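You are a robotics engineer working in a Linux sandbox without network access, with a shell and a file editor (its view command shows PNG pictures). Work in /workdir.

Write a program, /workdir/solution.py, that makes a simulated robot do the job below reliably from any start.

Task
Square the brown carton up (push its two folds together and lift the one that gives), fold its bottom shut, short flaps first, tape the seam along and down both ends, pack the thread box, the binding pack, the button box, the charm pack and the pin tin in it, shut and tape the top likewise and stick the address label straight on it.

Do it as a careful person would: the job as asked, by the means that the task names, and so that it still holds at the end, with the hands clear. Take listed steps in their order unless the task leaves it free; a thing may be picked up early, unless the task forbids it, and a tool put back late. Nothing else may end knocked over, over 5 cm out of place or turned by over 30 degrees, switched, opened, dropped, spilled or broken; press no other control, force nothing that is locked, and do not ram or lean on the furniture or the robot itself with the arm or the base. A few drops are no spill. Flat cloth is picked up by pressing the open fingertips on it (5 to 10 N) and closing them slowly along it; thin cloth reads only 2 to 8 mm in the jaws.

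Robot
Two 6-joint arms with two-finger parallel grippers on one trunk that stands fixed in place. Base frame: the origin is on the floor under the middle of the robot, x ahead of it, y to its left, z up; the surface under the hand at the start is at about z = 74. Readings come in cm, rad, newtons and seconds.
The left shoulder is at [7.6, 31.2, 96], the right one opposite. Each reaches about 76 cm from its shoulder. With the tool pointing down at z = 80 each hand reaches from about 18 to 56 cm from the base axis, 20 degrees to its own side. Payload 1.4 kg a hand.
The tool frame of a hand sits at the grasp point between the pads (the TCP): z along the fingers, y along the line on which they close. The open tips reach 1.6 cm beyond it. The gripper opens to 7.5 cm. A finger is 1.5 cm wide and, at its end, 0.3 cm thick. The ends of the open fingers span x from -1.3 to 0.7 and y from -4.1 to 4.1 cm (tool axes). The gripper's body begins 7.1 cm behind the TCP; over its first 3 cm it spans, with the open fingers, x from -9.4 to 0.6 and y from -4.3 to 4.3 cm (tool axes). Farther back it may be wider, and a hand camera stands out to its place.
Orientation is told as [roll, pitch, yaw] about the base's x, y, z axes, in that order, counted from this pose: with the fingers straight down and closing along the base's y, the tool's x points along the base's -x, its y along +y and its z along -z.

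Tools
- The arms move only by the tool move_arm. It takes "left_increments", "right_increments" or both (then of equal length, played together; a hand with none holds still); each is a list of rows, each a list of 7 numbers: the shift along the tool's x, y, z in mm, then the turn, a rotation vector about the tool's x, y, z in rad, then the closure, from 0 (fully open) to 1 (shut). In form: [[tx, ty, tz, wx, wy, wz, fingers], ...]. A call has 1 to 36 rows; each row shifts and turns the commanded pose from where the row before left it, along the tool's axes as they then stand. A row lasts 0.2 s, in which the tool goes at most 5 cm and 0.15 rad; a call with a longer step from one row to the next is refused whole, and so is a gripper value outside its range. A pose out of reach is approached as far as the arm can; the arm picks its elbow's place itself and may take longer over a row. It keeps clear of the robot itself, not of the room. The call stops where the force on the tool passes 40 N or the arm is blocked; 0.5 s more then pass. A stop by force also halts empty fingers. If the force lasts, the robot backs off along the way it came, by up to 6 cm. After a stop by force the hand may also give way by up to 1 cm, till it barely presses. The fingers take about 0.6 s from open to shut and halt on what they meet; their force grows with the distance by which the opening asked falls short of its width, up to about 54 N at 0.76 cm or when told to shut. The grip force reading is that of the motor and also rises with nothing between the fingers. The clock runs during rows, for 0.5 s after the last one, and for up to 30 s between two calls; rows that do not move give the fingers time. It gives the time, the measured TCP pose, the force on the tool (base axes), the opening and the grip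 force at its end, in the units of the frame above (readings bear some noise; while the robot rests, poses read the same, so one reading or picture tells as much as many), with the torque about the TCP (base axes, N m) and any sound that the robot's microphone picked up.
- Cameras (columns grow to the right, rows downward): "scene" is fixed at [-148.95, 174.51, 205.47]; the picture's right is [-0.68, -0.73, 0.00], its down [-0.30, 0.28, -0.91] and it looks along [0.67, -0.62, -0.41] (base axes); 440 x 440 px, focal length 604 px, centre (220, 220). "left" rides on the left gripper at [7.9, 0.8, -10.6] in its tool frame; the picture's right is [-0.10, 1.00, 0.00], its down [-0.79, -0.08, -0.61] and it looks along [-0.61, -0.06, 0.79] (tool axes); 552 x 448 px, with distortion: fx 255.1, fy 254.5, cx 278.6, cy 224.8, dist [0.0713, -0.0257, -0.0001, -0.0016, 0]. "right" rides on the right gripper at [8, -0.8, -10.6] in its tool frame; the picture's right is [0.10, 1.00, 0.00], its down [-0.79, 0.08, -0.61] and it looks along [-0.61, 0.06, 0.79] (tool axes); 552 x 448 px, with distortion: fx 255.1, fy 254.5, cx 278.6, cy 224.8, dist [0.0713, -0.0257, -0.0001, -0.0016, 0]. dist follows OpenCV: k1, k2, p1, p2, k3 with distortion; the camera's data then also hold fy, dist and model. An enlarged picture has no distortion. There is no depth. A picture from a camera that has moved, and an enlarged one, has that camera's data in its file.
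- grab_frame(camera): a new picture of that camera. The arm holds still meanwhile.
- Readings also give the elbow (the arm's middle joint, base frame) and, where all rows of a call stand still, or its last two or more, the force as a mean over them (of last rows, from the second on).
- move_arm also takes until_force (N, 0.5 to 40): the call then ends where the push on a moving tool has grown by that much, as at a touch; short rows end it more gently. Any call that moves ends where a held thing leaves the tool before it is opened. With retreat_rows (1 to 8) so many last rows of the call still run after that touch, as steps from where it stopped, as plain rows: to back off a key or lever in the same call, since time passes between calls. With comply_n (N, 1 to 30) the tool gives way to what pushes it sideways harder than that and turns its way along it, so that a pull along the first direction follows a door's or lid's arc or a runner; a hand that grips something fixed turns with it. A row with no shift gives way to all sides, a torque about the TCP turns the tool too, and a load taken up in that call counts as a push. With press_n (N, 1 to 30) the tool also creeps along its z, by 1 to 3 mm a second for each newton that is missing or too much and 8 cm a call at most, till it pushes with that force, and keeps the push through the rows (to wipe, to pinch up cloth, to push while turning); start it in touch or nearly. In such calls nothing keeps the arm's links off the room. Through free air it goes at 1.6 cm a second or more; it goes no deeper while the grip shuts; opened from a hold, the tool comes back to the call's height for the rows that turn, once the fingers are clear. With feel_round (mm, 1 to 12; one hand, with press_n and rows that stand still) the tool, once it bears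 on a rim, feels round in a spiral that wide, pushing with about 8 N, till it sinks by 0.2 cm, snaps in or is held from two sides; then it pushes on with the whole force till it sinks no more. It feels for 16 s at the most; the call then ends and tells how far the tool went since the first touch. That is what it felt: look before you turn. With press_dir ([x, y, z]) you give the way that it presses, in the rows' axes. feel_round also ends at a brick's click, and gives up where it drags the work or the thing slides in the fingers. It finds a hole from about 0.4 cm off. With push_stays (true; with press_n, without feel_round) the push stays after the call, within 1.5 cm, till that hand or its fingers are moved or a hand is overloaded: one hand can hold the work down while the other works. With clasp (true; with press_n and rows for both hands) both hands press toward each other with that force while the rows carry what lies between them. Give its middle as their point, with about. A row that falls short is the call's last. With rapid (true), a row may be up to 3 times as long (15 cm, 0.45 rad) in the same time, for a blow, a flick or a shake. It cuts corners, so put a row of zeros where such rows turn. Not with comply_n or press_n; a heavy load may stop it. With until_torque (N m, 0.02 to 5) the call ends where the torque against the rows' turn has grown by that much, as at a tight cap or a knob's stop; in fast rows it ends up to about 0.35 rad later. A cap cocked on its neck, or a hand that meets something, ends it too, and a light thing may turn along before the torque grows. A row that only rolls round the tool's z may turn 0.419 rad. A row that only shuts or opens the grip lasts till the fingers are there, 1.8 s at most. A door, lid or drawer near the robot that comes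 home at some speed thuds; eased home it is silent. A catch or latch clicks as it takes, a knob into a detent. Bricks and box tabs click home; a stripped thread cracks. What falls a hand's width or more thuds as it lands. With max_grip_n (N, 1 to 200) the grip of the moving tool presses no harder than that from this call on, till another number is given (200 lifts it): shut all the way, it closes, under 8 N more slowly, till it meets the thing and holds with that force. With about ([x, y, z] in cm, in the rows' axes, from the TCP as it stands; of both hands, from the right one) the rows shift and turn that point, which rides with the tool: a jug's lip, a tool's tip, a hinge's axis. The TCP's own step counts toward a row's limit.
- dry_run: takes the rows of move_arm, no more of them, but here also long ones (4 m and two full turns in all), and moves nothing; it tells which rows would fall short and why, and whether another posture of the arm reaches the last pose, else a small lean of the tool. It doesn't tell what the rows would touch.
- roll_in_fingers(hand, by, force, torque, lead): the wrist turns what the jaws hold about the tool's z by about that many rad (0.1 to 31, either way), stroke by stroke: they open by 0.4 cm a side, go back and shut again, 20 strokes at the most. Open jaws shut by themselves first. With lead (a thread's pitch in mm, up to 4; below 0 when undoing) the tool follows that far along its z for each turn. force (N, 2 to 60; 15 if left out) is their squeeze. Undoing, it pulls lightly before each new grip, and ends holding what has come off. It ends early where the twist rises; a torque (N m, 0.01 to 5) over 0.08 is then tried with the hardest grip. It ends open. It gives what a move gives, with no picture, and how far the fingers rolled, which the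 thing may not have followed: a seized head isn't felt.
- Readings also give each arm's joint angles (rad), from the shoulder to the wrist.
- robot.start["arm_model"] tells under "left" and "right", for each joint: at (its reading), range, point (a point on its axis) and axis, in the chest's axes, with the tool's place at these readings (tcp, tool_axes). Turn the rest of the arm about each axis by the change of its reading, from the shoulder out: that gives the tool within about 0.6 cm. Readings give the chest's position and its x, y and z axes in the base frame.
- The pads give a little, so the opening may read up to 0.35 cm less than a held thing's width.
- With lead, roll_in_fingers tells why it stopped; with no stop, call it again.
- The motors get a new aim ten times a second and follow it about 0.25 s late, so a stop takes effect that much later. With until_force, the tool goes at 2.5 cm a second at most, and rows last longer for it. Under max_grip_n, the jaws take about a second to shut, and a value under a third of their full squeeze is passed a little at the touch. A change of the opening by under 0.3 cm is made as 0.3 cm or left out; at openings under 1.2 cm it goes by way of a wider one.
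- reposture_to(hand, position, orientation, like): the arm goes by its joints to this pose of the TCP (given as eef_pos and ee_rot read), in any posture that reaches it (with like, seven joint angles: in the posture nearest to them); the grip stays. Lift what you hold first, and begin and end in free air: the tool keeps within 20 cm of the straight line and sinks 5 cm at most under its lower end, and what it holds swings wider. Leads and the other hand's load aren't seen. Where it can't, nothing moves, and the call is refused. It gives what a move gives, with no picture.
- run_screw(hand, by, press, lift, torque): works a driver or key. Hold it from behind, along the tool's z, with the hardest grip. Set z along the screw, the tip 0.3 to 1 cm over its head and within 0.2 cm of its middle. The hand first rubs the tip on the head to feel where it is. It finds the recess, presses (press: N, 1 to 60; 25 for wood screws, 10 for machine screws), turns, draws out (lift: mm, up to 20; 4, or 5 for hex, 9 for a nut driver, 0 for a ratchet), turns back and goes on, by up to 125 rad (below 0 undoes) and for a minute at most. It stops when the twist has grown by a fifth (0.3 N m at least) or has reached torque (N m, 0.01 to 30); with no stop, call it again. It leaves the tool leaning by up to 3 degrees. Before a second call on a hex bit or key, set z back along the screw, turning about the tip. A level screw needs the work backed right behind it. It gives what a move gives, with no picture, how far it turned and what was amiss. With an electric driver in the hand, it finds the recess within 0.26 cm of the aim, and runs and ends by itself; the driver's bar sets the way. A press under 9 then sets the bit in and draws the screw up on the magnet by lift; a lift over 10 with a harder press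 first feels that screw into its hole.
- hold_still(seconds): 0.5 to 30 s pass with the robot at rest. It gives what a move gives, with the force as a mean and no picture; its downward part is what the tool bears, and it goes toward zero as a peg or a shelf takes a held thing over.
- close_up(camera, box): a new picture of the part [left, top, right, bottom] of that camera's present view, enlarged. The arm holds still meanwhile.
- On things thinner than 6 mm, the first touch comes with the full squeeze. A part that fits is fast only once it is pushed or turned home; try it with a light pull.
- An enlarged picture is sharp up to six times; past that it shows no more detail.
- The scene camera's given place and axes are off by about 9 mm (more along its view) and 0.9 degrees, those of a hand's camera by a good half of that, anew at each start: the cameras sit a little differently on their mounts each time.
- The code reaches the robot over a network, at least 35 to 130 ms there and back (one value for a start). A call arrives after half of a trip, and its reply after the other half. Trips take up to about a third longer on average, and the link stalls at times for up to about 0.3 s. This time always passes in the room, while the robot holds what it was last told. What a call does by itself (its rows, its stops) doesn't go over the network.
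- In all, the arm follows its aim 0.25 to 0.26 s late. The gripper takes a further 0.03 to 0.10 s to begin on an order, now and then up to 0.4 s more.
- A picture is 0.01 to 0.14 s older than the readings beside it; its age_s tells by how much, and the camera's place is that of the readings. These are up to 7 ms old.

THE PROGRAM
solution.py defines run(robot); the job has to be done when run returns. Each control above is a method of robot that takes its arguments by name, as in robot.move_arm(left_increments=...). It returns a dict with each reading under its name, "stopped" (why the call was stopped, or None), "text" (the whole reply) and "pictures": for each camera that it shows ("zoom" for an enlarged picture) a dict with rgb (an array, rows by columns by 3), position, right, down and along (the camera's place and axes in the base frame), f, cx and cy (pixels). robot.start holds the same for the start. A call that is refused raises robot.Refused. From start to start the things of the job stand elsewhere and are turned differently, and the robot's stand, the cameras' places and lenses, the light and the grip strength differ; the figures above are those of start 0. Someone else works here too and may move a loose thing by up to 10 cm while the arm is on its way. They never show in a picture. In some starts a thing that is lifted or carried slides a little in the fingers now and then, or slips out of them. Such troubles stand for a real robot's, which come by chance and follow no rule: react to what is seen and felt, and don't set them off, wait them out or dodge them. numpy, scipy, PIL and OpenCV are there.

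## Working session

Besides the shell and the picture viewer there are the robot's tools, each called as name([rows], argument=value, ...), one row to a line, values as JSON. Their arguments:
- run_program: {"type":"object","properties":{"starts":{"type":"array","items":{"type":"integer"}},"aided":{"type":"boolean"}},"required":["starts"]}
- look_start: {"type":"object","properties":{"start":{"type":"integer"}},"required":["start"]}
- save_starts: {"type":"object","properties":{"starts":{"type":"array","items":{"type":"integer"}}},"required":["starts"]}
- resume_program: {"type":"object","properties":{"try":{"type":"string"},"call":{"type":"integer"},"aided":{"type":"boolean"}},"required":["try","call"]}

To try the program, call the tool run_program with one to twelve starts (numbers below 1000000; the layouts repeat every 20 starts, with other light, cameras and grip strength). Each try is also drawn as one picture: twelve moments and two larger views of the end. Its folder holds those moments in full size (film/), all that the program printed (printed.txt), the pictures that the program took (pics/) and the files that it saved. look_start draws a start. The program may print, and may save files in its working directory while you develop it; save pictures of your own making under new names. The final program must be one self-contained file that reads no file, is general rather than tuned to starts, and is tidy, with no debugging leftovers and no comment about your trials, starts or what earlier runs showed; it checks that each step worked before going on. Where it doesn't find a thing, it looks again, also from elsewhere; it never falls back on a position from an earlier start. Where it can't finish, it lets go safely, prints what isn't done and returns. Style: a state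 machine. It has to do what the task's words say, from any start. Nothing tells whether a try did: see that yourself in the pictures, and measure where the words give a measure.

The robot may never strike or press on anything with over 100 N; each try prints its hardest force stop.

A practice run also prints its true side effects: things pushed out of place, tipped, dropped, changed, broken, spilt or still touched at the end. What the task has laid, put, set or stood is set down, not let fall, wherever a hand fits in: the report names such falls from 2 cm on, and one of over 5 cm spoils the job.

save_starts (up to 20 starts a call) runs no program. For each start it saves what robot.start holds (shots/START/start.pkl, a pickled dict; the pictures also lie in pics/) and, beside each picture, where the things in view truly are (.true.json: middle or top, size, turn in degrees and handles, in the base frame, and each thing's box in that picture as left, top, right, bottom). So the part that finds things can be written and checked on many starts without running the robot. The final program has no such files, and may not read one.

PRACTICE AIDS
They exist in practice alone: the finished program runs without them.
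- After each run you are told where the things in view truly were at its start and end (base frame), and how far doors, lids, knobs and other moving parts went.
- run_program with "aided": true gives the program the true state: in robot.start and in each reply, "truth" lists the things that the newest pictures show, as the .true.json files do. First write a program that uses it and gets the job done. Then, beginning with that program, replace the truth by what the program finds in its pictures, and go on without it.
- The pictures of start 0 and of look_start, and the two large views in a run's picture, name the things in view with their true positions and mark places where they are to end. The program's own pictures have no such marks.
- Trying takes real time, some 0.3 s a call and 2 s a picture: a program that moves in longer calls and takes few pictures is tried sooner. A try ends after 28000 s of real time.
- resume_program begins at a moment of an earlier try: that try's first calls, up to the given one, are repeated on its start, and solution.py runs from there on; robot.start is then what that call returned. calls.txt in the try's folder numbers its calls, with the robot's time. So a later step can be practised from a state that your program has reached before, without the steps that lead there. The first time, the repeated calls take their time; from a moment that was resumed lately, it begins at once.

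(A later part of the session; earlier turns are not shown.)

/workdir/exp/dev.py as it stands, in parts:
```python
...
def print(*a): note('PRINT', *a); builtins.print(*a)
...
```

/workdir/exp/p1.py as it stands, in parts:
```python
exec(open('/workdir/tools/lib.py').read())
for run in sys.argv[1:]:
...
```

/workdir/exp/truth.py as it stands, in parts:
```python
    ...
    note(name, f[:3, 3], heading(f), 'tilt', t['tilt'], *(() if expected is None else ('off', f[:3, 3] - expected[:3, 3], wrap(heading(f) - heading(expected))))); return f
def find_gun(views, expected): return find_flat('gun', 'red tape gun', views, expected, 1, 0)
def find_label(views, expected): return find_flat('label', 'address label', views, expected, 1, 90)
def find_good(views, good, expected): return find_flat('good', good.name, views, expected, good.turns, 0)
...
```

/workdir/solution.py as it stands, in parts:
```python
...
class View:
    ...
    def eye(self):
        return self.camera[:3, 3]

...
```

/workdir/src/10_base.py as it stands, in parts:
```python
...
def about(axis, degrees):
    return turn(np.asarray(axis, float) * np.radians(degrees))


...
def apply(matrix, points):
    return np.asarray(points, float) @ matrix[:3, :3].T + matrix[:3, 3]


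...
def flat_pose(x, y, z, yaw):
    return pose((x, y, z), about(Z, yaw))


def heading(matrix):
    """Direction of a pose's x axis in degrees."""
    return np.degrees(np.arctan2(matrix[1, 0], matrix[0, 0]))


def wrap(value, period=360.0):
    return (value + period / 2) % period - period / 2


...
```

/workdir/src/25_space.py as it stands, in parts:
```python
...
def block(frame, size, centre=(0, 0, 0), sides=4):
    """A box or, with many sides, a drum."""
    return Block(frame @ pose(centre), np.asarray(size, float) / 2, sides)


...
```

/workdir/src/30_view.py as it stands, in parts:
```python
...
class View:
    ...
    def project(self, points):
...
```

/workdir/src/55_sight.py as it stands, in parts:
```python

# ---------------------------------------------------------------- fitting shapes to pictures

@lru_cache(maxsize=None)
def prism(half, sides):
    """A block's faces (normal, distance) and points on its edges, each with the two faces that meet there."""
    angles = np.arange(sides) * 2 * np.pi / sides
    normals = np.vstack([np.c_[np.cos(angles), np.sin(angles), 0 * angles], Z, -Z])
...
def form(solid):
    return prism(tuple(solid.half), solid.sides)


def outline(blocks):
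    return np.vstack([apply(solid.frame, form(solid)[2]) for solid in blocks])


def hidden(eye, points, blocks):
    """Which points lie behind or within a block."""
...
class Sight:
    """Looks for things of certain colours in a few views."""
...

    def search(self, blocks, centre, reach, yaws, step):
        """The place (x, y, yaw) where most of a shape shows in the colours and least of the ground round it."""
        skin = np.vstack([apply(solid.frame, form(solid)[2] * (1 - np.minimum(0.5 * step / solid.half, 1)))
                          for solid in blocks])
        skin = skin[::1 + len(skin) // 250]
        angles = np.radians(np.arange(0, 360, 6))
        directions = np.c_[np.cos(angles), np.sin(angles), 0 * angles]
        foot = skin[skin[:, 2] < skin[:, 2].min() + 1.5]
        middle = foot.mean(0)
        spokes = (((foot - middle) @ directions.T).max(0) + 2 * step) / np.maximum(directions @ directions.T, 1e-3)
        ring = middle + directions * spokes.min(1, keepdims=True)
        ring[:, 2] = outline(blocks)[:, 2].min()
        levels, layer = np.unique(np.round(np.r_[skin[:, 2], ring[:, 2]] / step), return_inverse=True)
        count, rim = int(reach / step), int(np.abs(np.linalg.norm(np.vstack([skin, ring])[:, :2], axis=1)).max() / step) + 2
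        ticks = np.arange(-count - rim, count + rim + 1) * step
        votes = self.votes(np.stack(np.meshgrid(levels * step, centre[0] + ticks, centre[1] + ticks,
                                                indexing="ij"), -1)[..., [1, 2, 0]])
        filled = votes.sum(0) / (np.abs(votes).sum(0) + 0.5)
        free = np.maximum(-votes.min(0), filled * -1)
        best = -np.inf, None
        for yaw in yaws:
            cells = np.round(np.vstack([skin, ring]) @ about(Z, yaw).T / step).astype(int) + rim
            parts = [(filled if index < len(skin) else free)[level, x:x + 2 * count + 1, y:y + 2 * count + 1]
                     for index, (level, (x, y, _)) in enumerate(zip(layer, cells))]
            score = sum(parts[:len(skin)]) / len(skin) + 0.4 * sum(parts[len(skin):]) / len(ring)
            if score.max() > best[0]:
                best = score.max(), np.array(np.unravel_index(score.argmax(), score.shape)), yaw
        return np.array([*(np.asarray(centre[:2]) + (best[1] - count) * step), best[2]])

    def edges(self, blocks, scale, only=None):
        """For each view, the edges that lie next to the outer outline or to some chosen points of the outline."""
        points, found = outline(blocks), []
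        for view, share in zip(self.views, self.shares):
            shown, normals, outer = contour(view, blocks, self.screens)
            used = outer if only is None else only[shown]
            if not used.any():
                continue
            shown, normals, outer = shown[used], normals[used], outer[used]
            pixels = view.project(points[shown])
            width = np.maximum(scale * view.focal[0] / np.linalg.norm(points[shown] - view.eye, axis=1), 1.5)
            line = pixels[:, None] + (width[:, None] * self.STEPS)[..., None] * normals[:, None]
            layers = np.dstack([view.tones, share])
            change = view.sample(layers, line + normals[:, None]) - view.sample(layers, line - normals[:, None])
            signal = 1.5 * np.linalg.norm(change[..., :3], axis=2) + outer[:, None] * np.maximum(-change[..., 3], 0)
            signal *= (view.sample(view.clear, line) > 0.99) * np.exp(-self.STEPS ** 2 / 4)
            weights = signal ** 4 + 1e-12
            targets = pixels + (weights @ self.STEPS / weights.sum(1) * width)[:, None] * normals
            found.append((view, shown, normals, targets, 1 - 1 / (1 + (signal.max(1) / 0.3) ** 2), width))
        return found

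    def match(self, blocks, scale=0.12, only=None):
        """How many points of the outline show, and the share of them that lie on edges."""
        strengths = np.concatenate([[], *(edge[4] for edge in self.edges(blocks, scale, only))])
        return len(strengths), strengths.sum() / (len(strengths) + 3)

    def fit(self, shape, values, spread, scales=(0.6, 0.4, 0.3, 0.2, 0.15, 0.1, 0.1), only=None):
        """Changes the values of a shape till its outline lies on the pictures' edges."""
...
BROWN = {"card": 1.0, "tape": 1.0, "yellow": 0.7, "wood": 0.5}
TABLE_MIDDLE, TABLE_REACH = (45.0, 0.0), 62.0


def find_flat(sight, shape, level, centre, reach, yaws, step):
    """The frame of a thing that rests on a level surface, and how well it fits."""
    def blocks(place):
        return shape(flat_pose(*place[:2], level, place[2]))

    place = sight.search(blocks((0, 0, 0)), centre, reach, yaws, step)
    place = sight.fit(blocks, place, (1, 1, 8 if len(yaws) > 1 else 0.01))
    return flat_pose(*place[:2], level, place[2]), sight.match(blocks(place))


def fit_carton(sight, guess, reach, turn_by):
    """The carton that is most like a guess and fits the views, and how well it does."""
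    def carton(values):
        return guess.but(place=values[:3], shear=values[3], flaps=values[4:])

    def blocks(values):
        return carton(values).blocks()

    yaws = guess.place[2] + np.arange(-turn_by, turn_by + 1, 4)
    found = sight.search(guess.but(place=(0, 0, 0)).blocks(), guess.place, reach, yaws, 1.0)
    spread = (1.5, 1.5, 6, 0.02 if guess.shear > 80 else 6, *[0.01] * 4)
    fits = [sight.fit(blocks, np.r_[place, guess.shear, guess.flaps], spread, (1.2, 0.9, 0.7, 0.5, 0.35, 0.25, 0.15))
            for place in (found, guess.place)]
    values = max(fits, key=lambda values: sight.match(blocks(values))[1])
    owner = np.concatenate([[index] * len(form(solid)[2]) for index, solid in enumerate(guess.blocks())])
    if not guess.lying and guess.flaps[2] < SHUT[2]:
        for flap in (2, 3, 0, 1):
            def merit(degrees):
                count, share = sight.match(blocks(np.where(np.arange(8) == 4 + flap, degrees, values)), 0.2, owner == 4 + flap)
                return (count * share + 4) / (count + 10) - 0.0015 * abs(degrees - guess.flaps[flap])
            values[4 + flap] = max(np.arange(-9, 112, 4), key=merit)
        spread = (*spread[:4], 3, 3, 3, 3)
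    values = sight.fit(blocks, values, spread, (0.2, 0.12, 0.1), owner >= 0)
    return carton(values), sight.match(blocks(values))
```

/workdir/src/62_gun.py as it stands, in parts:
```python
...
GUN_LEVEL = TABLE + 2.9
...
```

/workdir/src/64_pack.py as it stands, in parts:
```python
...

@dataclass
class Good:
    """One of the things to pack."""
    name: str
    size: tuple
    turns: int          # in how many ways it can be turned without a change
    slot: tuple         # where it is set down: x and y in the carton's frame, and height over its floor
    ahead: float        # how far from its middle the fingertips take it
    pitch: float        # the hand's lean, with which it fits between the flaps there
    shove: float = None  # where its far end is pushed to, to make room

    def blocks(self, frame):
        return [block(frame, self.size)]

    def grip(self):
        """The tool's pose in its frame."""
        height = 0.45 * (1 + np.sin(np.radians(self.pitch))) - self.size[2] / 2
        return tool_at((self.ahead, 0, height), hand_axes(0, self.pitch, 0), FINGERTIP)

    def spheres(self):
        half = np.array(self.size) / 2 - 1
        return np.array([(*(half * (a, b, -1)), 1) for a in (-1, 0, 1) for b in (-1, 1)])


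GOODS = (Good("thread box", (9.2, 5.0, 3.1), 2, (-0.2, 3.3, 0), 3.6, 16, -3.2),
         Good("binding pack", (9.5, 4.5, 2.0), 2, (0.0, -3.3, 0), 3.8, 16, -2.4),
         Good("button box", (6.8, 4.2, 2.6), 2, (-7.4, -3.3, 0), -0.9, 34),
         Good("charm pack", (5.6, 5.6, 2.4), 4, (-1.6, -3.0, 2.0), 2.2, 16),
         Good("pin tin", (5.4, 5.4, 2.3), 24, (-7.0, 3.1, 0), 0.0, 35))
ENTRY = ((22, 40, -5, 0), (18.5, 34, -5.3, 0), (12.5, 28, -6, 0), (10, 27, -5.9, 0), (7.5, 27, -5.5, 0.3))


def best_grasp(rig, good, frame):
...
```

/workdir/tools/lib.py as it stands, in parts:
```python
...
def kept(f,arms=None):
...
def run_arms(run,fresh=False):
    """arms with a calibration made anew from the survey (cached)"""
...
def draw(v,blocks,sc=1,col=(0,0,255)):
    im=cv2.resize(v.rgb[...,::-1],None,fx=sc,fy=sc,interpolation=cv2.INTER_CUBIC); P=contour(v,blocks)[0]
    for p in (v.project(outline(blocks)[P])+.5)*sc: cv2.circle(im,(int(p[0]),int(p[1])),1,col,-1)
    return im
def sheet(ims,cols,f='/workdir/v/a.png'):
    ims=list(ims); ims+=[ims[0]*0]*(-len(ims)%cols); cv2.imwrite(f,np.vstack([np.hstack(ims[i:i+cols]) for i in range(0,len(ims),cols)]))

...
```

View /workdir/v/a.png

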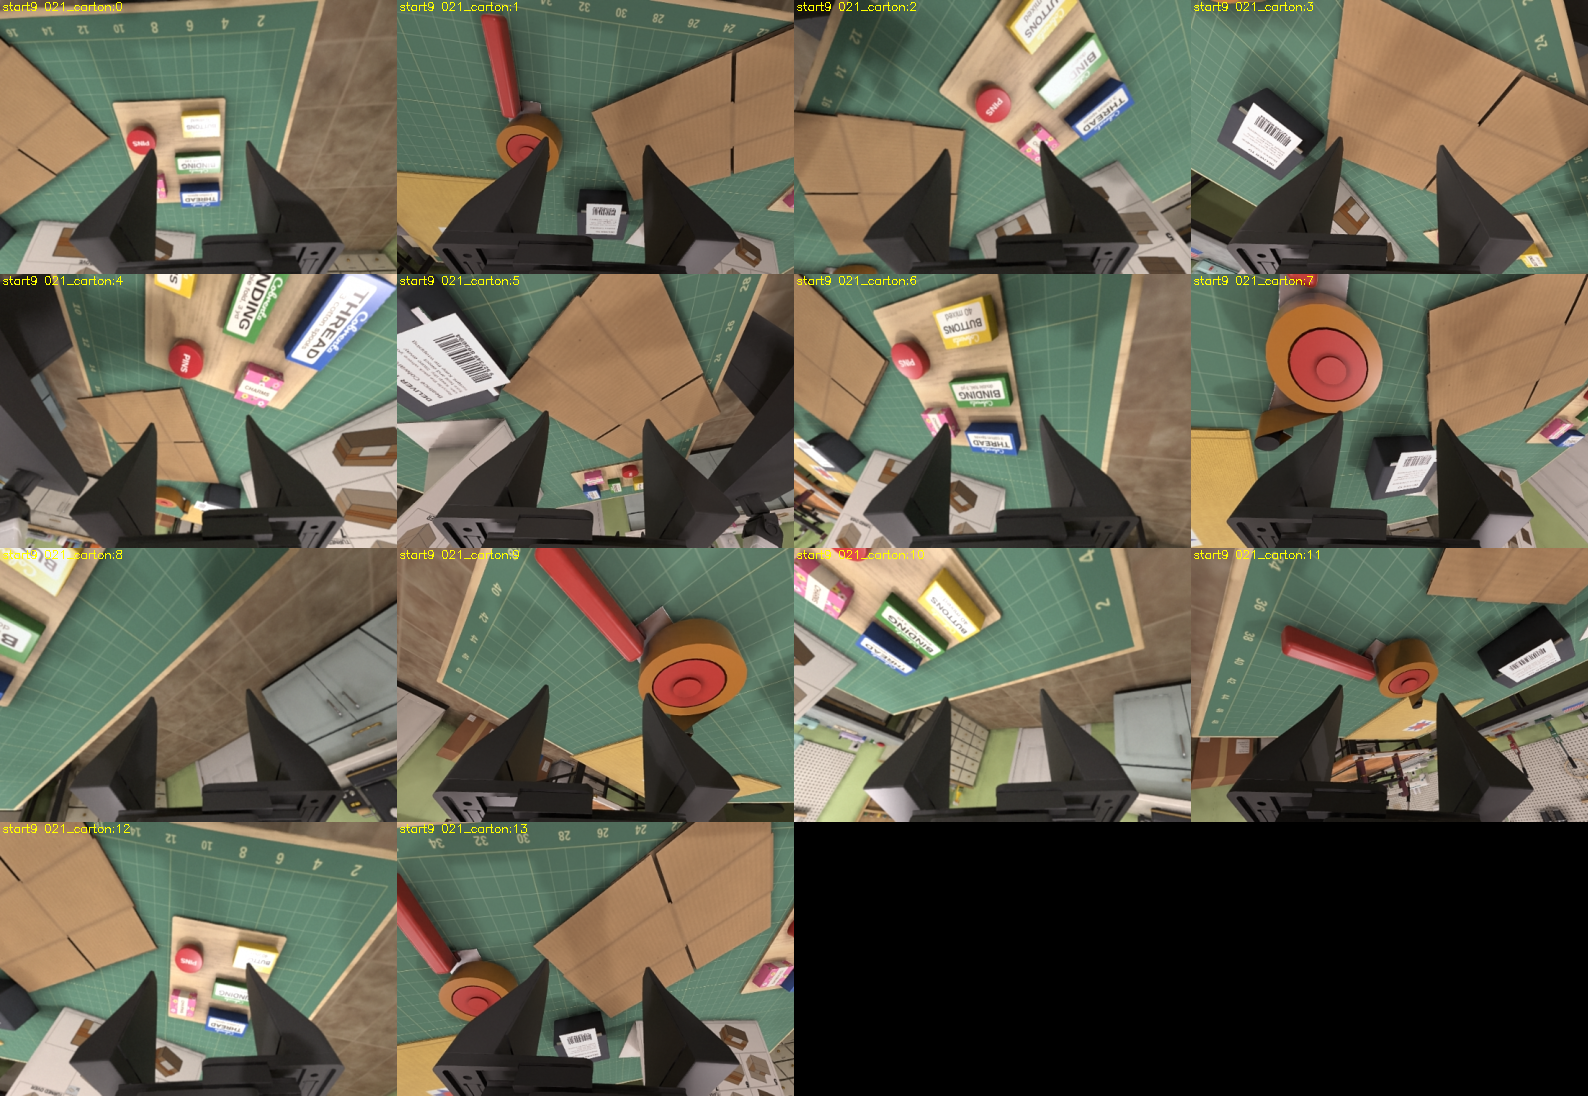

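```bash
cd /workdir && sed -i '1a _s=open("/workdir/src/55_sight.py").read().replace("count = int(np.linalg.norm(end - start) / spacing + 0.5)","count = 8 if sides==4 else 1").replace("@lru_cache(maxsize=None)",""); exec(_s)' /tmp/t6.py && python3 /tmp/t6.py | tail -8
```

```text
16 gun [0.76 0.45 0.11] [12.85  1.86  2.93  0.03 10.64  4.71  3.47  0.97  0.16] (363, np.float64(0.8999221394947969))
  label [ 0.57  0.42  0.37 81.53] [11.6   7.71] (403, np.float64(0.9230666087178762))
5 gun [0.14 0.16 0.05] [12.78  1.76  3.08  0.02 10.69  4.52  3.49  0.93  0.19] (331, np.float64(0.8921254655558192))
  label [-0.01  0.12  0.53 81.59] [11.58  7.69] (356, np.float64(0.9418871095585624))
9 gun [-0.7  -0.02 -0.03] [12.88  1.8   3.08 -0.1  10.63  4.68  3.55  0.92  0.14] (312, np.float64(0.8776208695911226))
  label [-0.79 -0.07  0.29 81.48] [11.65  7.68] (331, np.float64(0.9125831025446246))
2 gun [ 0.7  -0.39  0.12] [12.73  1.85  2.97 -0.03 10.59  4.63  3.39  1.03  0.23] (312, np.float64(0.8812438259049068))
  label [ 0.52 -0.38  0.58 81.54] [11.63  7.71] (370, np.float64(0.9303129794770207))
```

View /workdir/v/a.png

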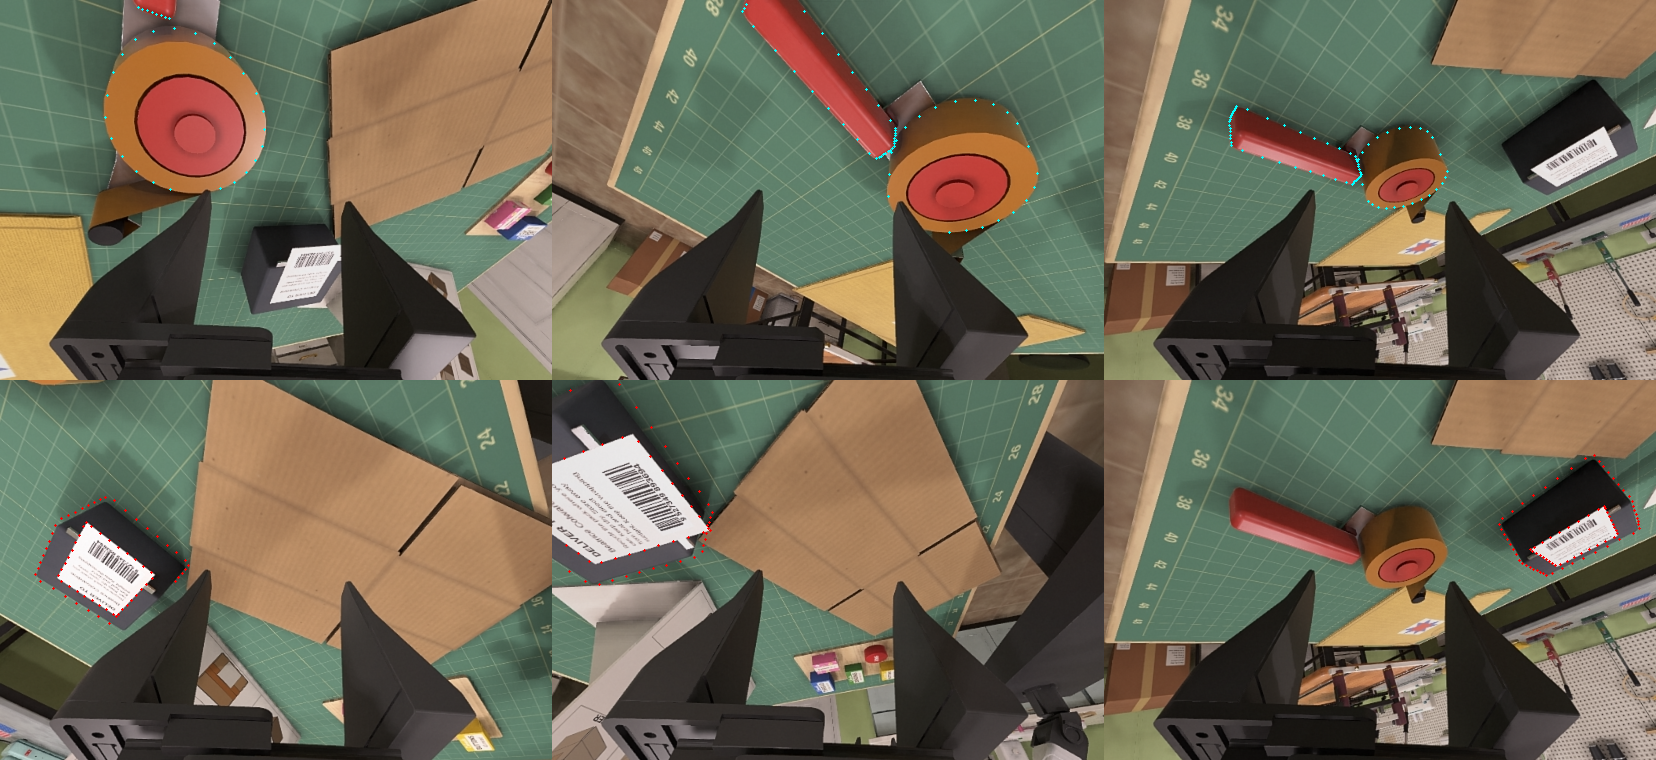

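```bash
cd /workdir && python3 - <<'EOF'
import re
p='src/55_sight.py'; s=open(p).read()
a=s.index('def find_flat'); b=s.index('def fit_carton')
s=s[:a]+'''@dataclass
class Thing:
    """Something that rests on a level surface: how it looks, and how high its frame lies."""
    name: str
    colours: dict
    shape: list         # the blocks that show in these colours, in its own frame
    level: float
    turns: int          # in how many ways it can be turned without a change

    def blocks(self, frame):
        return [solid._replace(frame=frame @ solid.frame) for solid in self.shape]

    def find(self, views, centre=TABLE_MIDDLE, reach=TABLE_REACH, screens=(), ground=0.0):
        """Its frame, or None if the views do not show it clearly."""
        def frame(place):
            return flat_pose(*place[:2], self.level + ground, place[2])

        def blocks(place):
            return self.blocks(frame(place))

        sight = Sight(views, self.colours, screens)
        radius = np.linalg.norm(outline(self.shape)[:, :2], axis=1).max()
        step = np.clip(radius / 8, 0.5, 1)
        yaws = np.arange(0, 360 / self.turns, np.degrees(1.3 * step / radius))
        place = sight.search(blocks((0, 0, 0)), centre, reach, yaws, step)
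        place = sight.fit(blocks, place, (1, 1, 8 if len(yaws) > 2 else 0.01))
        count, share = sight.match(blocks(place))
        self.q = count, share, sight.filled(blocks(place))
        return frame(place)


'''+s[b:]
s=s.replace('''    def edges(self''','''    def filled(self, blocks):
        """How far the inside of a shape shows in the colours, from -1 to 1."""
        points = np.vstack([apply(solid.frame, 0.85 * form(solid)[2]) for solid in blocks])
        votes = self.votes(points) * [~hidden(view.eye, points, self.screens) for view in self.views]
        return votes.sum() / (np.abs(votes).sum() + 0.1 * len(points))

    def edges(self''')
open(p,'w').write(s)
EOF
cat > /tmp/t7.py <<'EOF'
exec(open('/workdir/tools/lib.py').read())
I=np.eye(4)
K={'gun':Thing('red tape gun',{'red':1,'tape':1},[block(I,(12.8,1.85,3),(-8.82,-1.75,0)),block(I,(10.64,10.64,4.65),(3.6,.97,.18),24)],GUN_LEVEL,1),
'label':Thing('address label',{'white':1},[block(I,(11.6,7.7,.02))],81.5,2),
'board':Thing('order board',{'wood':1,'card':.6,'white':.7,'yellow':.5,'red':.5,'pink':.5,'blue':.5,'green':.5},[block(I,(20,26,.6))],74.3,2)}
for g,c in zip(GOODS,'blue green yellow pink red'.split()): K[g.name]=Thing(g.name,{c:1,'white':.6},[block(I,g.size,sides=24 if c=='red' else 4)],74.6+g.size[2]/2,g.turns)
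K['charm pack'].colours['yellow']=.5
for s in sys.argv[1:]:
    run=f'/workdir/runs/060_start{s}'; A=run_arms(run)
    V=kept(run+'/k/021_carton.pkl',A)['views']; T={}
    for v in V: T.update(v.truth)
    for n,k in K.items():
        t0=time.time(); F=k.find(V) if n in('gun','label','board') else k.find(V,B[:2,3],24); t=T[k.name]
        if n=='board': B=F
        print(s,n,F[:3,3]-t['centre'],'%.1f'%wrap(heading(F)-t['yaw']-90*(n=='label'),360/k.turns),np.array(k.q),'%.1fs'%(time.time()-t0))
    for f in sorted(glob.glob(run+'/k/*_good.pkl')+glob.glob(run+'/k/*_gun.pkl')+glob.glob(run+'/k/*_label.pkl')):
        d=kept(f,A)
        if not d['views']: continue
        k=next(k for k in K.values() if k.name==d['name']); t0=time.time(); F=k.find(d['views'],d['guess'][:2,3],12)
        print('  ',f[-14:],k.name,F[:3,3]-d['true'][:3,3],'%.1f'%wrap(heading(F)-heading(d['true']),360/k.turns),np.array(k.q),'%.1fs'%(time.time()-t0))
EOF
python3 /tmp/t7.py 16 5 9 2
```

```text
16 gun [0.65 0.45 0.  ] 0.2 [787.     0.86   0.88] 0.9s
16 label [0.59 0.43 0.  ] 0.2 [567.     0.93   0.87] 0.5s
16 board [ -7.15 -27.32   0.  ] -0.1 [536.     0.66   0.96] 0.4s
16 thread box [-35.94 -55.21   0.05] -33.6 [51.    0.13 -0.26] 0.4s
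16 binding pack [-26.83 -55.43   0.  ] -33.3 [22.    0.14 -0.12] 0.4s
16 button box [-17.65 -55.82  -0.  ] -34.1 [1. 0. 0.] 0.4s
16 charm pack [0.47 0.41 0.  ] -1.2 [535.     0.86   0.41] 0.5s
16 pin tin [0.41 0.42 0.05] -1.3 [373.     0.94   0.93] 0.5s
   /k/023_gun.pkl red tape gun [4.73 0.41 0.  ] 0.3 [120.     0.47   0.64] 0.2s
   /k/138_gun.pkl red tape gun [6.44 2.99 0.  ] 117.4 [100.     0.71   0.75] 0.1s
   k/231_good.pkl thread box [0.37 0.59 0.05] 0.2 [50.    0.91  0.7 ] 0.1s
   k/250_good.pkl binding pack [0.28 0.52 0.  ] 0.1 [54.    0.91  0.42] 0.1s
   k/252_good.pkl binding pack [0.32 0.58 0.  ] -0.3 [46.    0.9   0.12] 0.1s
   k/271_good.pkl button box [ 0.36  0.38 -0.  ] 0.1 [69.    0.91  0.56] 0.1s
   k/287_good.pkl charm pack [ 0.39 -0.57  0.  ] 0.4 [68.    0.62  0.36] 0.1s
   k/304_good.pkl pin tin [0.36 0.2  0.05] -1.3 [60.    0.89  0.85] 0.1s
   /k/406_gun.pkl red tape gun [0.64 0.44 0.  ] 0.2 [146.     0.87   0.9 ] 0.1s
   /484_label.pkl address label [0.51 0.46 0.  ] 0.2 [66.   0.9  0.9] 0.1s
   /k/524_gun.pkl red tape gun [0.64 0.47 0.  ] -0.1 [146.     0.86   0.91] 0.1s
5 gun [0.04 0.14 0.  ] -0.0 [701.     0.86   0.85] 0.8s
5 label [0.07 0.14 0.  ] 0.3 [503.     0.94   0.99] 0.8s
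5 board [ -2.59 -25.91   0.  ] -34.1 [519.     0.63   0.96] 0.8s
5 thread box [-1.04 -6.91  0.05] -16.4 [647.     0.48  -0.3 ] 0.5s
5 binding pack [-26.18 -54.09   0.  ] -0.1 [49.    0.22 -0.85] 0.3s
5 button box [-17.03 -54.95  -0.  ] 0.3 [46.    0.35 -0.83] 0.3s
5 charm pack [0.06 0.07 0.  ] -1.3 [541.     0.88   0.47] 0.5s
5 pin tin [0.   0.12 0.05] -1.3 [400.     0.93   0.91] 0.4s
   /k/023_gun.pkl red tape gun [0.17 0.07 0.  ] -0.2 [118.     0.78   0.83] 0.2s
   /k/157_gun.pkl red tape gun [6.01 2.91 0.  ] 120.3 [95.    0.69  0.75] 0.2s
   k/252_good.pkl thread box [0.03 0.26 0.05] -0.0 [50.    0.9   0.69] 0.1s
   k/271_good.pkl binding pack [-0.01  0.29  0.  ] -0.2 [44.    0.9   0.12] 0.1s
   k/290_good.pkl button box [-0.    0.07 -0.  ] 0.0 [69.    0.91  0.45] 0.1s
   k/307_good.pkl charm pack [-0.02  0.1   0.  ] -0.1 [68.    0.86  0.21] 0.1s
   k/323_good.pkl pin tin [-0.05 -0.07  0.05] -1.3 [60.    0.87  0.85] 0.1s
   /k/420_gun.pkl red tape gun [6.06 3.57 0.  ] 131.0 [97.    0.69  0.75] 0.1s
   /500_label.pkl address label [0.06 0.14 0.  ] 0.2 [66.    0.91  0.9 ] 0.1s
   /k/540_gun.pkl red tape gun [6.1  2.98 0.  ] 122.4 [95.    0.67  0.77] 0.1s
9 gun [-0.78 -0.02  0.  ] -0.3 [704.     0.85   0.73] 0.8s
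9 label [-0.86 -0.08  0.  ] 0.0 [467.     0.94   0.87] 0.5s
9 board [ -3.56 -44.17   0.  ] 30.7 [489.     0.53   0.96] 0.5s
9 thread box [-36.19 -65.54   0.05] -25.4 [65.    0.14 -0.82] 0.4s
9 binding pack [-27.12 -66.09   0.  ] -26.4 [37.    0.16 -0.82] 0.5s
9 button box [-18.64 -66.64  -0.  ] -5.5 [31.    0.03 -0.57] 0.4s
9 charm pack [-33.51 -56.85   0.  ] -28.1 [45.    0.21 -0.79] 0.5s
9 pin tin [  5.2  -62.05   0.05] -1.3 [349.     0.36  -0.31] 0.5s
   /k/023_gun.pkl red tape gun [ 6.4  -1.16  0.  ] 133.2 [129.     0.57   0.63] 0.1s
2 gun [ 0.6  -0.37  0.  ] 0.1 [695.     0.84   0.79] 0.8s
2 label [ 0.52 -0.33  0.  ] 0.3 [520.     0.94   0.99] 0.5s
2 board [ -4.53 -28.51   0.  ] -17.7 [524.     0.64   0.96] 0.5s
2 thread box [-33.13 -56.61   0.05] -7.2 [45.    0.02 -0.78] 0.4s
2 binding pack [-23.41 -56.63   0.  ] -2.3 [52.    0.07 -0.75] 0.4s
2 button box [-14.23 -57.53  -0.  ] -4.4 [42.    0.06 -0.56] 0.4s
2 charm pack [ 0.74 -0.4   0.  ] -2.0 [503.     0.87   0.52] 0.6s
2 pin tin [ 0.72 -0.35  0.05] -2.3 [345.     0.92   0.88] 0.5s
   /k/023_gun.pkl red tape gun [ 7.86 -1.14  0.  ] 140.5 [128.     0.61   0.67] 0.2s
```

```bash
cd /workdir && cat > /tmp/t8.py <<'EOF'
exec(open('/tmp/t7.py').read().split('for s in sys.argv')[0])
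ims=[]
for run,f in (('16','023_gun'),('16','138_gun'),('16','252_good'),('16','287_good'),('5','290_good'),('5','500_label')):
    run='/workdir/runs/060_start'+run; d=kept(run+'/k/'+f+'.pkl',run_arms(run)); v=d['views'][0]; k=next(k for k in K.values() if k.name==d['name'])
    F=k.find(d['views'],d['guess'][:2,3],12)
    ims+=[cv2.resize(x[:380],None,fx=.72,fy=.72) for x in (draw(v,k.blocks(F),col=(255,255,0)),np.dstack([v.share(k.colours)*255]*2+[255-255*v.clear]).astype(np.uint8))]
sheet(ims,4)
EOF
python3 /tmp/t8.py
```

```text
(no output)
```

View /workdir/v/a.png

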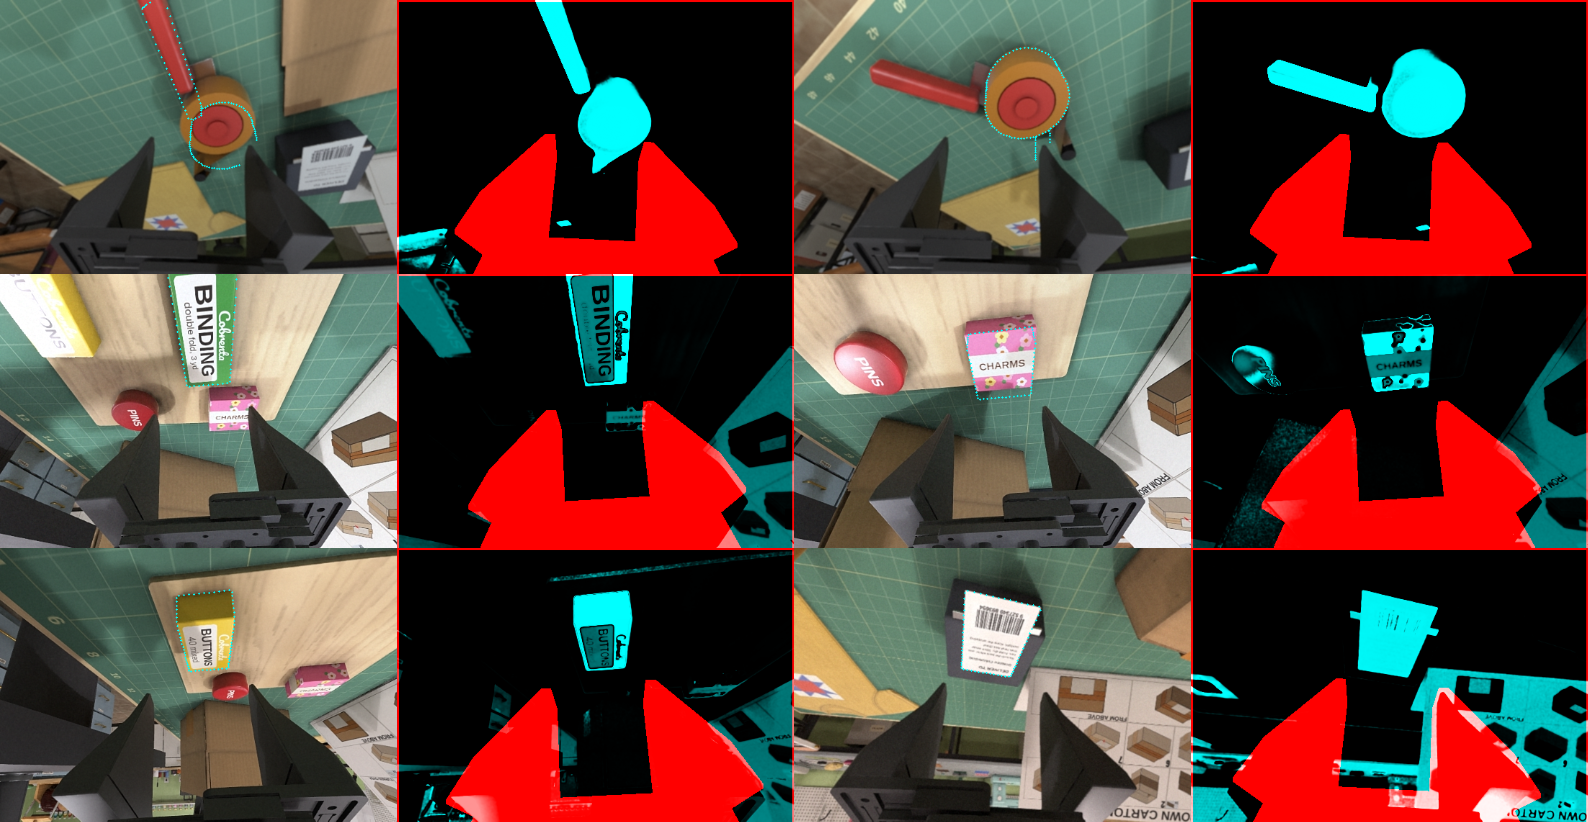

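```bash
cd /workdir && python3 - <<'EOF'
p='src/55_sight.py'; s=open(p).read()
a=s.index('    def search('); b=s.index('    def filled(')
s=s[:a]+'''    def search(self, blocks, centre, reach, yaws, step, count):
        """Some places (x, y, yaw) where much of a shape shows in the colours and little of the ground round it."""
        skin = []
        for solid in blocks:
            points = form(solid)[2] * (1 - np.minimum(0.5 * step / solid.half, 1))
            chosen = np.random.default_rng(0).integers(len(points), size=40 + 100 // len(blocks) ** 2)
            skin.extend(apply(solid.frame, points[chosen]))
        skin = np.array(skin)
        angles = np.radians(np.arange(0, 360, 6))
        directions = np.c_[np.cos(angles), np.sin(angles), 0 * angles]
        foot = skin[skin[:, 2] < skin[:, 2].min() + 1.5]
        middle = foot.mean(0)
        spokes = (((foot - middle) @ directions.T).max(0) + 2 * step) / np.maximum(directions @ directions.T, 1e-3)
        ring = middle + directions * spokes.min(1, keepdims=True)
        ring[:, 2] = outline(blocks)[:, 2].min()
        points = np.vstack([skin, ring]) / step
        levels, layer = np.unique(np.round(2 * points[:, 2]) / 2, return_inverse=True)
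        half, rim = int(reach / step), int(np.linalg.norm(points[:, :2], axis=1).max()) + 2
        ticks = np.arange(-half - rim, half + rim + 1) * step
        grid = np.meshgrid(levels * step, centre[0] + ticks, centre[1] + ticks, indexing="ij")
        votes = self.votes(np.stack(grid, -1)[..., [1, 2, 0]])
        filled = votes.sum(0) / (np.abs(votes).sum(0) + 0.5)
        free = np.maximum(-votes.min(0), -filled)
        scores = []
        for yaw in yaws:
            cells = np.round(points @ about(Z, yaw).T).astype(int) + rim
            parts = [(filled if index < len(skin) else free)[level, x:x + 2 * half + 1, y:y + 2 * half + 1]
                     for index, (level, (x, y, _)) in enumerate(zip(layer, cells))]
            scores.append(sum(parts[:len(skin)]) / len(skin) + 0.3 * sum(parts[len(skin):]) / len(ring))
        scores, places = np.array(scores), []
        for _ in range(count):
            turned, x, y = np.unravel_index(scores.argmax(), scores.shape)
            places.append(np.array([centre[0] + (x - half) * step, centre[1] + (y - half) * step, yaws[turned]]))
            scores[max(turned - 2, 0):turned + 3, max(x - 2, 0):x + 3, max(y - 2, 0):y + 3] = -np.inf
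        return places

'''+s[b:]
s=s.replace('''        place = sight.search(blocks((0, 0, 0)), centre, reach, yaws, step)
        place = sight.fit(blocks, place, (1, 1, 8 if len(yaws) > 2 else 0.01))
''','''        places = [sight.fit(blocks, place, (1, 1, 8 if len(yaws) > 2 else 0.01))
                  for place in sight.search(blocks((0, 0, 0)), centre, reach, yaws, step, 4)]
        place = max(places, key=lambda place: sight.match(blocks(place))[1] + 0.5 * sight.filled(blocks(place)))
''')
s=s.replace('''guess.place, reach, yaws, 1.0)
''','''guess.place, reach, yaws, 1.0, 2)
''').replace("for place in (found, guess.place)]","for place in (*found, guess.place)]")
s=s.replace("np.round(2 * points[:, 2]) / 2","np.round(points[:, 2])")
open(p,'w').write(s)
EOF
sed -i "s/{c:1,'white':.6}/{c:1,'white':.75}/; s/K\['charm pack'\].colours\['yellow'\]=.5/K['charm pack'].colours.update(yellow=.5,red=.6)/; s/{'wood':1,'card':.6,'white':.7,/{'wood':1,'card':.3,'white':.7,/; s/ if n in('gun','label','board') else k.find(V,B\[:2,3\],24)//" /tmp/t7.py; python3 /tmp/t7.py 16 5 9 2
```

```text
16 gun [0.65 0.45 0.  ] 0.2 [786.     0.86   0.88] 1.7s
16 label [0.59 0.43 0.  ] 0.2 [567.     0.93   0.87] 1.1s
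16 board [ 32.15 -12.03   0.  ] -89.8 [338.     0.64   0.84] 1.3s
16 thread box [0.52 0.42 0.05] -0.8 [615.     0.89   0.82] 1.5s
16 binding pack [ 23.62 -22.48   0.  ] -0.5 [224.     0.53   0.37] 1.0s
16 button box [ 0.32  0.39 -0.  ] 0.3 [353.     0.87   0.44] 1.4s
16 charm pack [0.49 0.4  0.  ] -1.3 [535.     0.87   0.73] 1.3s
16 pin tin [0.41 0.42 0.05] -1.3 [373.     0.94   0.93] 1.1s
   /k/023_gun.pkl red tape gun [0.85 0.37 0.  ] 0.1 [119.     0.83   0.9 ] 0.2s
   /k/138_gun.pkl red tape gun [0.63 0.44 0.  ] -0.1 [146.     0.87   0.91] 0.2s
   k/231_good.pkl thread box [0.38 0.58 0.05] 0.2 [50.    0.91  0.79] 0.2s
   k/250_good.pkl binding pack [0.28 0.52 0.  ] 0.1 [54.    0.91  0.47] 0.2s
   k/252_good.pkl binding pack [0.32 0.58 0.  ] -0.3 [46.    0.9   0.22] 0.2s
   k/271_good.pkl button box [ 0.36  0.38 -0.  ] 0.1 [69.    0.91  0.62] 0.1s
   k/287_good.pkl charm pack [0.38 0.41 0.  ] 0.2 [68.    0.88  0.66] 0.1s
   k/304_good.pkl pin tin [0.36 0.19 0.05] -1.3 [60.    0.89  0.86] 0.1s
   /k/406_gun.pkl red tape gun [0.65 0.44 0.  ] 0.2 [146.     0.87   0.9 ] 0.2s
   /484_label.pkl address label [0.51 0.46 0.  ] 0.2 [66.   0.9  0.9] 0.1s
   /k/524_gun.pkl red tape gun [0.64 0.47 0.  ] -0.1 [146.     0.86   0.91] 0.2s
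5 gun [0.05 0.14 0.  ] -0.1 [701.     0.86   0.85] 1.4s
5 label [0.07 0.14 0.  ] 0.3 [503.     0.94   0.99] 1.2s
5 board [ 31.16 -11.01   0.  ] -88.0 [336.     0.64   0.86] 1.3s
5 thread box [0.14 0.1  0.05] -0.7 [610.     0.91   0.9 ] 1.3s
5 binding pack [ 22.89 -22.67   0.  ] 1.5 [155.     0.49   0.3 ] 1.0s
5 button box [-0.03  0.11 -0.  ] 0.1 [351.     0.9    0.63] 1.1s
5 charm pack [0.08 0.06 0.  ] -1.3 [540.     0.9    0.76] 1.3s
5 pin tin [0.   0.12 0.05] -1.3 [400.     0.93   0.91] 1.2s
   /k/023_gun.pkl red tape gun [0.17 0.07 0.  ] -0.2 [118.     0.78   0.83] 0.2s
   /k/157_gun.pkl red tape gun [0.06 0.19 0.  ] -0.3 [146.     0.84   0.88] 0.2s
   k/252_good.pkl thread box [0.04 0.25 0.05] 0.0 [50.    0.9   0.79] 0.1s
   k/271_good.pkl binding pack [-0.01  0.29  0.  ] -0.2 [44.    0.9   0.24] 0.1s
   k/290_good.pkl button box [-0.    0.06 -0.  ] 0.0 [69.    0.91  0.52] 0.2s
   k/307_good.pkl charm pack [-0.01  0.09  0.  ] -0.1 [68.    0.89  0.58] 0.1s
   k/323_good.pkl pin tin [-0.04 -0.09  0.05] -1.3 [60.    0.87  0.86] 0.1s
   /k/420_gun.pkl red tape gun [0.03 0.19 0.  ] -0.3 [146.     0.84   0.88] 0.2s
   /500_label.pkl address label [0.06 0.14 0.  ] 0.2 [66.    0.91  0.9 ] 0.2s
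   /k/540_gun.pkl red tape gun [0.01 0.19 0.  ] -0.2 [146.     0.84   0.88] 0.2s
9 gun [-0.78 -0.02  0.  ] -0.3 [704.     0.85   0.73] 1.5s
9 label [-0.86 -0.08  0.  ] -0.0 [467.     0.94   0.87] 1.0s
9 board [21.25 32.07  0.  ] -0.1 [239.     0.4    0.87] 1.0s
9 thread box [-0.67 -0.05  0.05] -0.9 [615.     0.89   0.9 ] 1.4s
9 binding pack [44.55 -7.21  0.  ] 57.8 [172.     0.25   0.54] 0.9s
9 button box [-0.86 -0.06 -0.  ] -0.1 [417.     0.89   0.57] 1.3s
9 charm pack [-0.79 -0.05  0.  ] -1.4 [526.     0.88   0.74] 1.4s
9 pin tin [-0.88 -0.1   0.05] -1.3 [365.     0.89   0.82] 1.1s
   /k/023_gun.pkl red tape gun [-0.78 -0.06  0.  ] -0.2 [119.     0.81   0.81] 0.2s
2 gun [ 0.54 -0.35  0.  ] 0.3 [697.     0.85   0.78] 1.5s
2 label [ 0.52 -0.33  0.  ] 0.3 [520.     0.94   0.99] 1.1s
2 board [ 37.08 -10.18   0.  ] 80.2 [309.     0.57   0.82] 1.1s
2 thread box [ 0.89 -0.34  0.05] -1.5 [592.     0.9    0.92] 1.3s
2 binding pack [32.56 23.43  0.  ] 87.7 [166.     0.46   0.26] 0.9s
2 button box [ 0.67 -0.26 -0.  ] -0.2 [290.     0.86   0.43] 1.3s
2 charm pack [ 0.75 -0.42  0.  ] -1.9 [504.     0.88   0.77] 1.2s
2 pin tin [ 0.71 -0.34  0.05] -2.3 [345.     0.92   0.88] 1.1s
   /k/023_gun.pkl red tape gun [ 0.61 -0.41  0.  ] 0.2 [118.     0.81   0.86] 0.2s
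```

```bash
cd /workdir && python3 - <<'EOF'
p='src/55_sight.py'; s=open(p).read()
s=s.replace('''        half, rim = int(reach / step), int(np.linalg.norm(points[:, :2], axis=1).max()) + 2
        ticks = np.arange(-half - rim, half + rim + 1) * step
        grid = np.meshgrid(levels * step, centre[0] + ticks, centre[1] + ticks, indexing="ij")
''','''        low, high = np.clip([np.subtract(centre[:2], reach), np.add(centre[:2], reach)], *WORK_AREA)
        size, rim = ((high - low) / step).astype(int) + 1, int(np.linalg.norm(points[:, :2], axis=1).max()) + 2
        ticks = [start + np.arange(-rim, length + rim) * step for start, length in zip(low, size)]
        grid = np.meshgrid(levels * step, *ticks, indexing="ij")
''').replace("[level, x:x + 2 * half + 1, y:y + 2 * half + 1]","[level, x:x + size[0], y:y + size[1]]")
s=s.replace("np.array([centre[0] + (x - half) * step, centre[1] + (y - half) * step, yaws[turned]])","np.array([low[0] + x * step, low[1] + y * step, yaws[turned]])")
s=s.replace("TABLE_MIDDLE, TABLE_REACH = (45.0, 0.0), 62.0\n","")
s=s.replace("centre=TABLE_MIDDLE, reach=TABLE_REACH","centre=(0, 0), reach=np.inf")
s=s.replace('''# ---------------------------------------------------------------- fitting shapes to pictures

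''','''# ---------------------------------------------------------------- fitting shapes to pictures

WORK_AREA = ((25, -66), (65, 45))   # corners of the part of the mat where things can lie


''')
open(p,'w').write(s)
EOF
python3 /tmp/t7.py 16 5 9 2 | grep -E "^[0-9]"
```

```text
16 gun [0.65 0.45 0.  ] 0.2 [786.     0.86   0.88] 1.5s
16 label [0.59 0.43 0.  ] 0.2 [567.     0.93   0.87] 1.3s
16 board [0.4  0.42 0.  ] 0.1 [485.     0.87   0.8 ] 1.4s
16 thread box [0.51 0.42 0.05] -0.8 [615.     0.89   0.82] 1.2s
16 binding pack [0.39 0.46 0.  ] -0.7 [451.     0.82  -0.01] 1.1s
16 button box [ 22.99 -91.6   -0.  ] -1.9 [319.     0.4    0.58] 1.0s
16 charm pack [0.49 0.4  0.  ] -1.3 [535.     0.87   0.73] 1.3s
16 pin tin [0.41 0.42 0.05] -1.3 [373.     0.94   0.93] 1.0s
5 gun [0.05 0.14 0.  ] -0.1 [701.     0.86   0.85] 1.4s
5 label [0.07 0.14 0.  ] 0.3 [503.     0.94   0.99] 1.1s
5 board [0.03 0.1  0.  ] -0.1 [484.     0.89   0.81] 1.3s
5 thread box [0.14 0.1  0.05] -0.7 [610.     0.91   0.9 ] 1.2s
5 binding pack [0.17 0.2  0.  ] -3.4 [473.     0.79   0.13] 1.1s
5 button box [-0.03  0.11 -0.  ] 0.1 [351.     0.9    0.63] 1.0s
5 charm pack [0.08 0.06 0.  ] -1.3 [540.     0.9    0.76] 1.3s
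5 pin tin [0.   0.12 0.05] -1.3 [400.     0.93   0.91] 1.1s
9 gun [-0.78 -0.02  0.  ] -0.3 [704.     0.85   0.73] 1.4s
9 label [-0.86 -0.08  0.  ] 0.0 [467.     0.94   0.87] 1.1s
9 board [-0.84 -0.08  0.  ] -0.3 [480.     0.87   0.79] 1.3s
9 thread box [-0.66 -0.05  0.05] -0.9 [615.     0.89   0.9 ] 1.3s
9 binding pack [-1.49  0.18  0.  ] 10.8 [442.     0.64  -0.18] 1.2s
9 button box [-0.86 -0.06 -0.  ] -0.1 [417.     0.89   0.57] 1.0s
9 charm pack [-0.79 -0.05  0.  ] -1.4 [526.     0.88   0.74] 1.2s
9 pin tin [-0.88 -0.1   0.05] -1.3 [365.     0.89   0.82] 0.9s
2 gun [ 0.54 -0.35  0.  ] 0.3 [697.     0.85   0.78] 1.5s
2 label [ 0.6  -0.35  0.  ] 0.3 [521.     0.94   0.99] 1.5s
2 board [ 0.64 -0.27  0.  ] -0.7 [449.     0.86   0.78] 1.0s
2 thread box [ 0.89 -0.34  0.05] -1.5 [592.     0.9    0.92] 1.1s
2 binding pack [-3.2   1.73  0.  ] 89.5 [364.     0.39  -0.32] 0.9s
2 button box [ 0.67 -0.26 -0.  ] -0.2 [290.     0.86   0.43] 1.0s
2 charm pack [ 0.75 -0.42  0.  ] -1.9 [504.     0.88   0.77] 1.3s
2 pin tin [ 0.71 -0.34  0.05] -2.3 [345.     0.92   0.88] 1.0s
```

```bash
cd /workdir && cat > /tmp/t8.py <<'EOF'
exec(open('/tmp/t7.py').read().split('for s in sys.argv')[0])
ims=[]
for s in (2,9):
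    run=f'/workdir/runs/060_start{s}'; A=run_arms(run); V=kept(run+'/k/021_carton.pkl',A)['views']; T={}
    for v in V: T.update(v.truth)
    c=np.array(T['binding pack']['centre'])
    for i in (0,2,4,6,10,12):
        v=V[i]; u=np.clip(v.project(c),80,(470,360)).astype(int); crop=lambda im: cv2.resize(im[u[1]-80:u[1]+80,u[0]-80:u[0]+80],None,fx=1.6,fy=1.6,interpolation=cv2.INTER_NEAREST)
        ims.append(np.vstack([crop(v.rgb[...,::-1]),crop((np.dstack([v.share({'white':1}),v.share({'green':1}),v.share({'mat':1})])*255).astype(np.uint8))]))
sheet(ims,6)
EOF
python3 /tmp/t8.py
```

```text
(no output)
```

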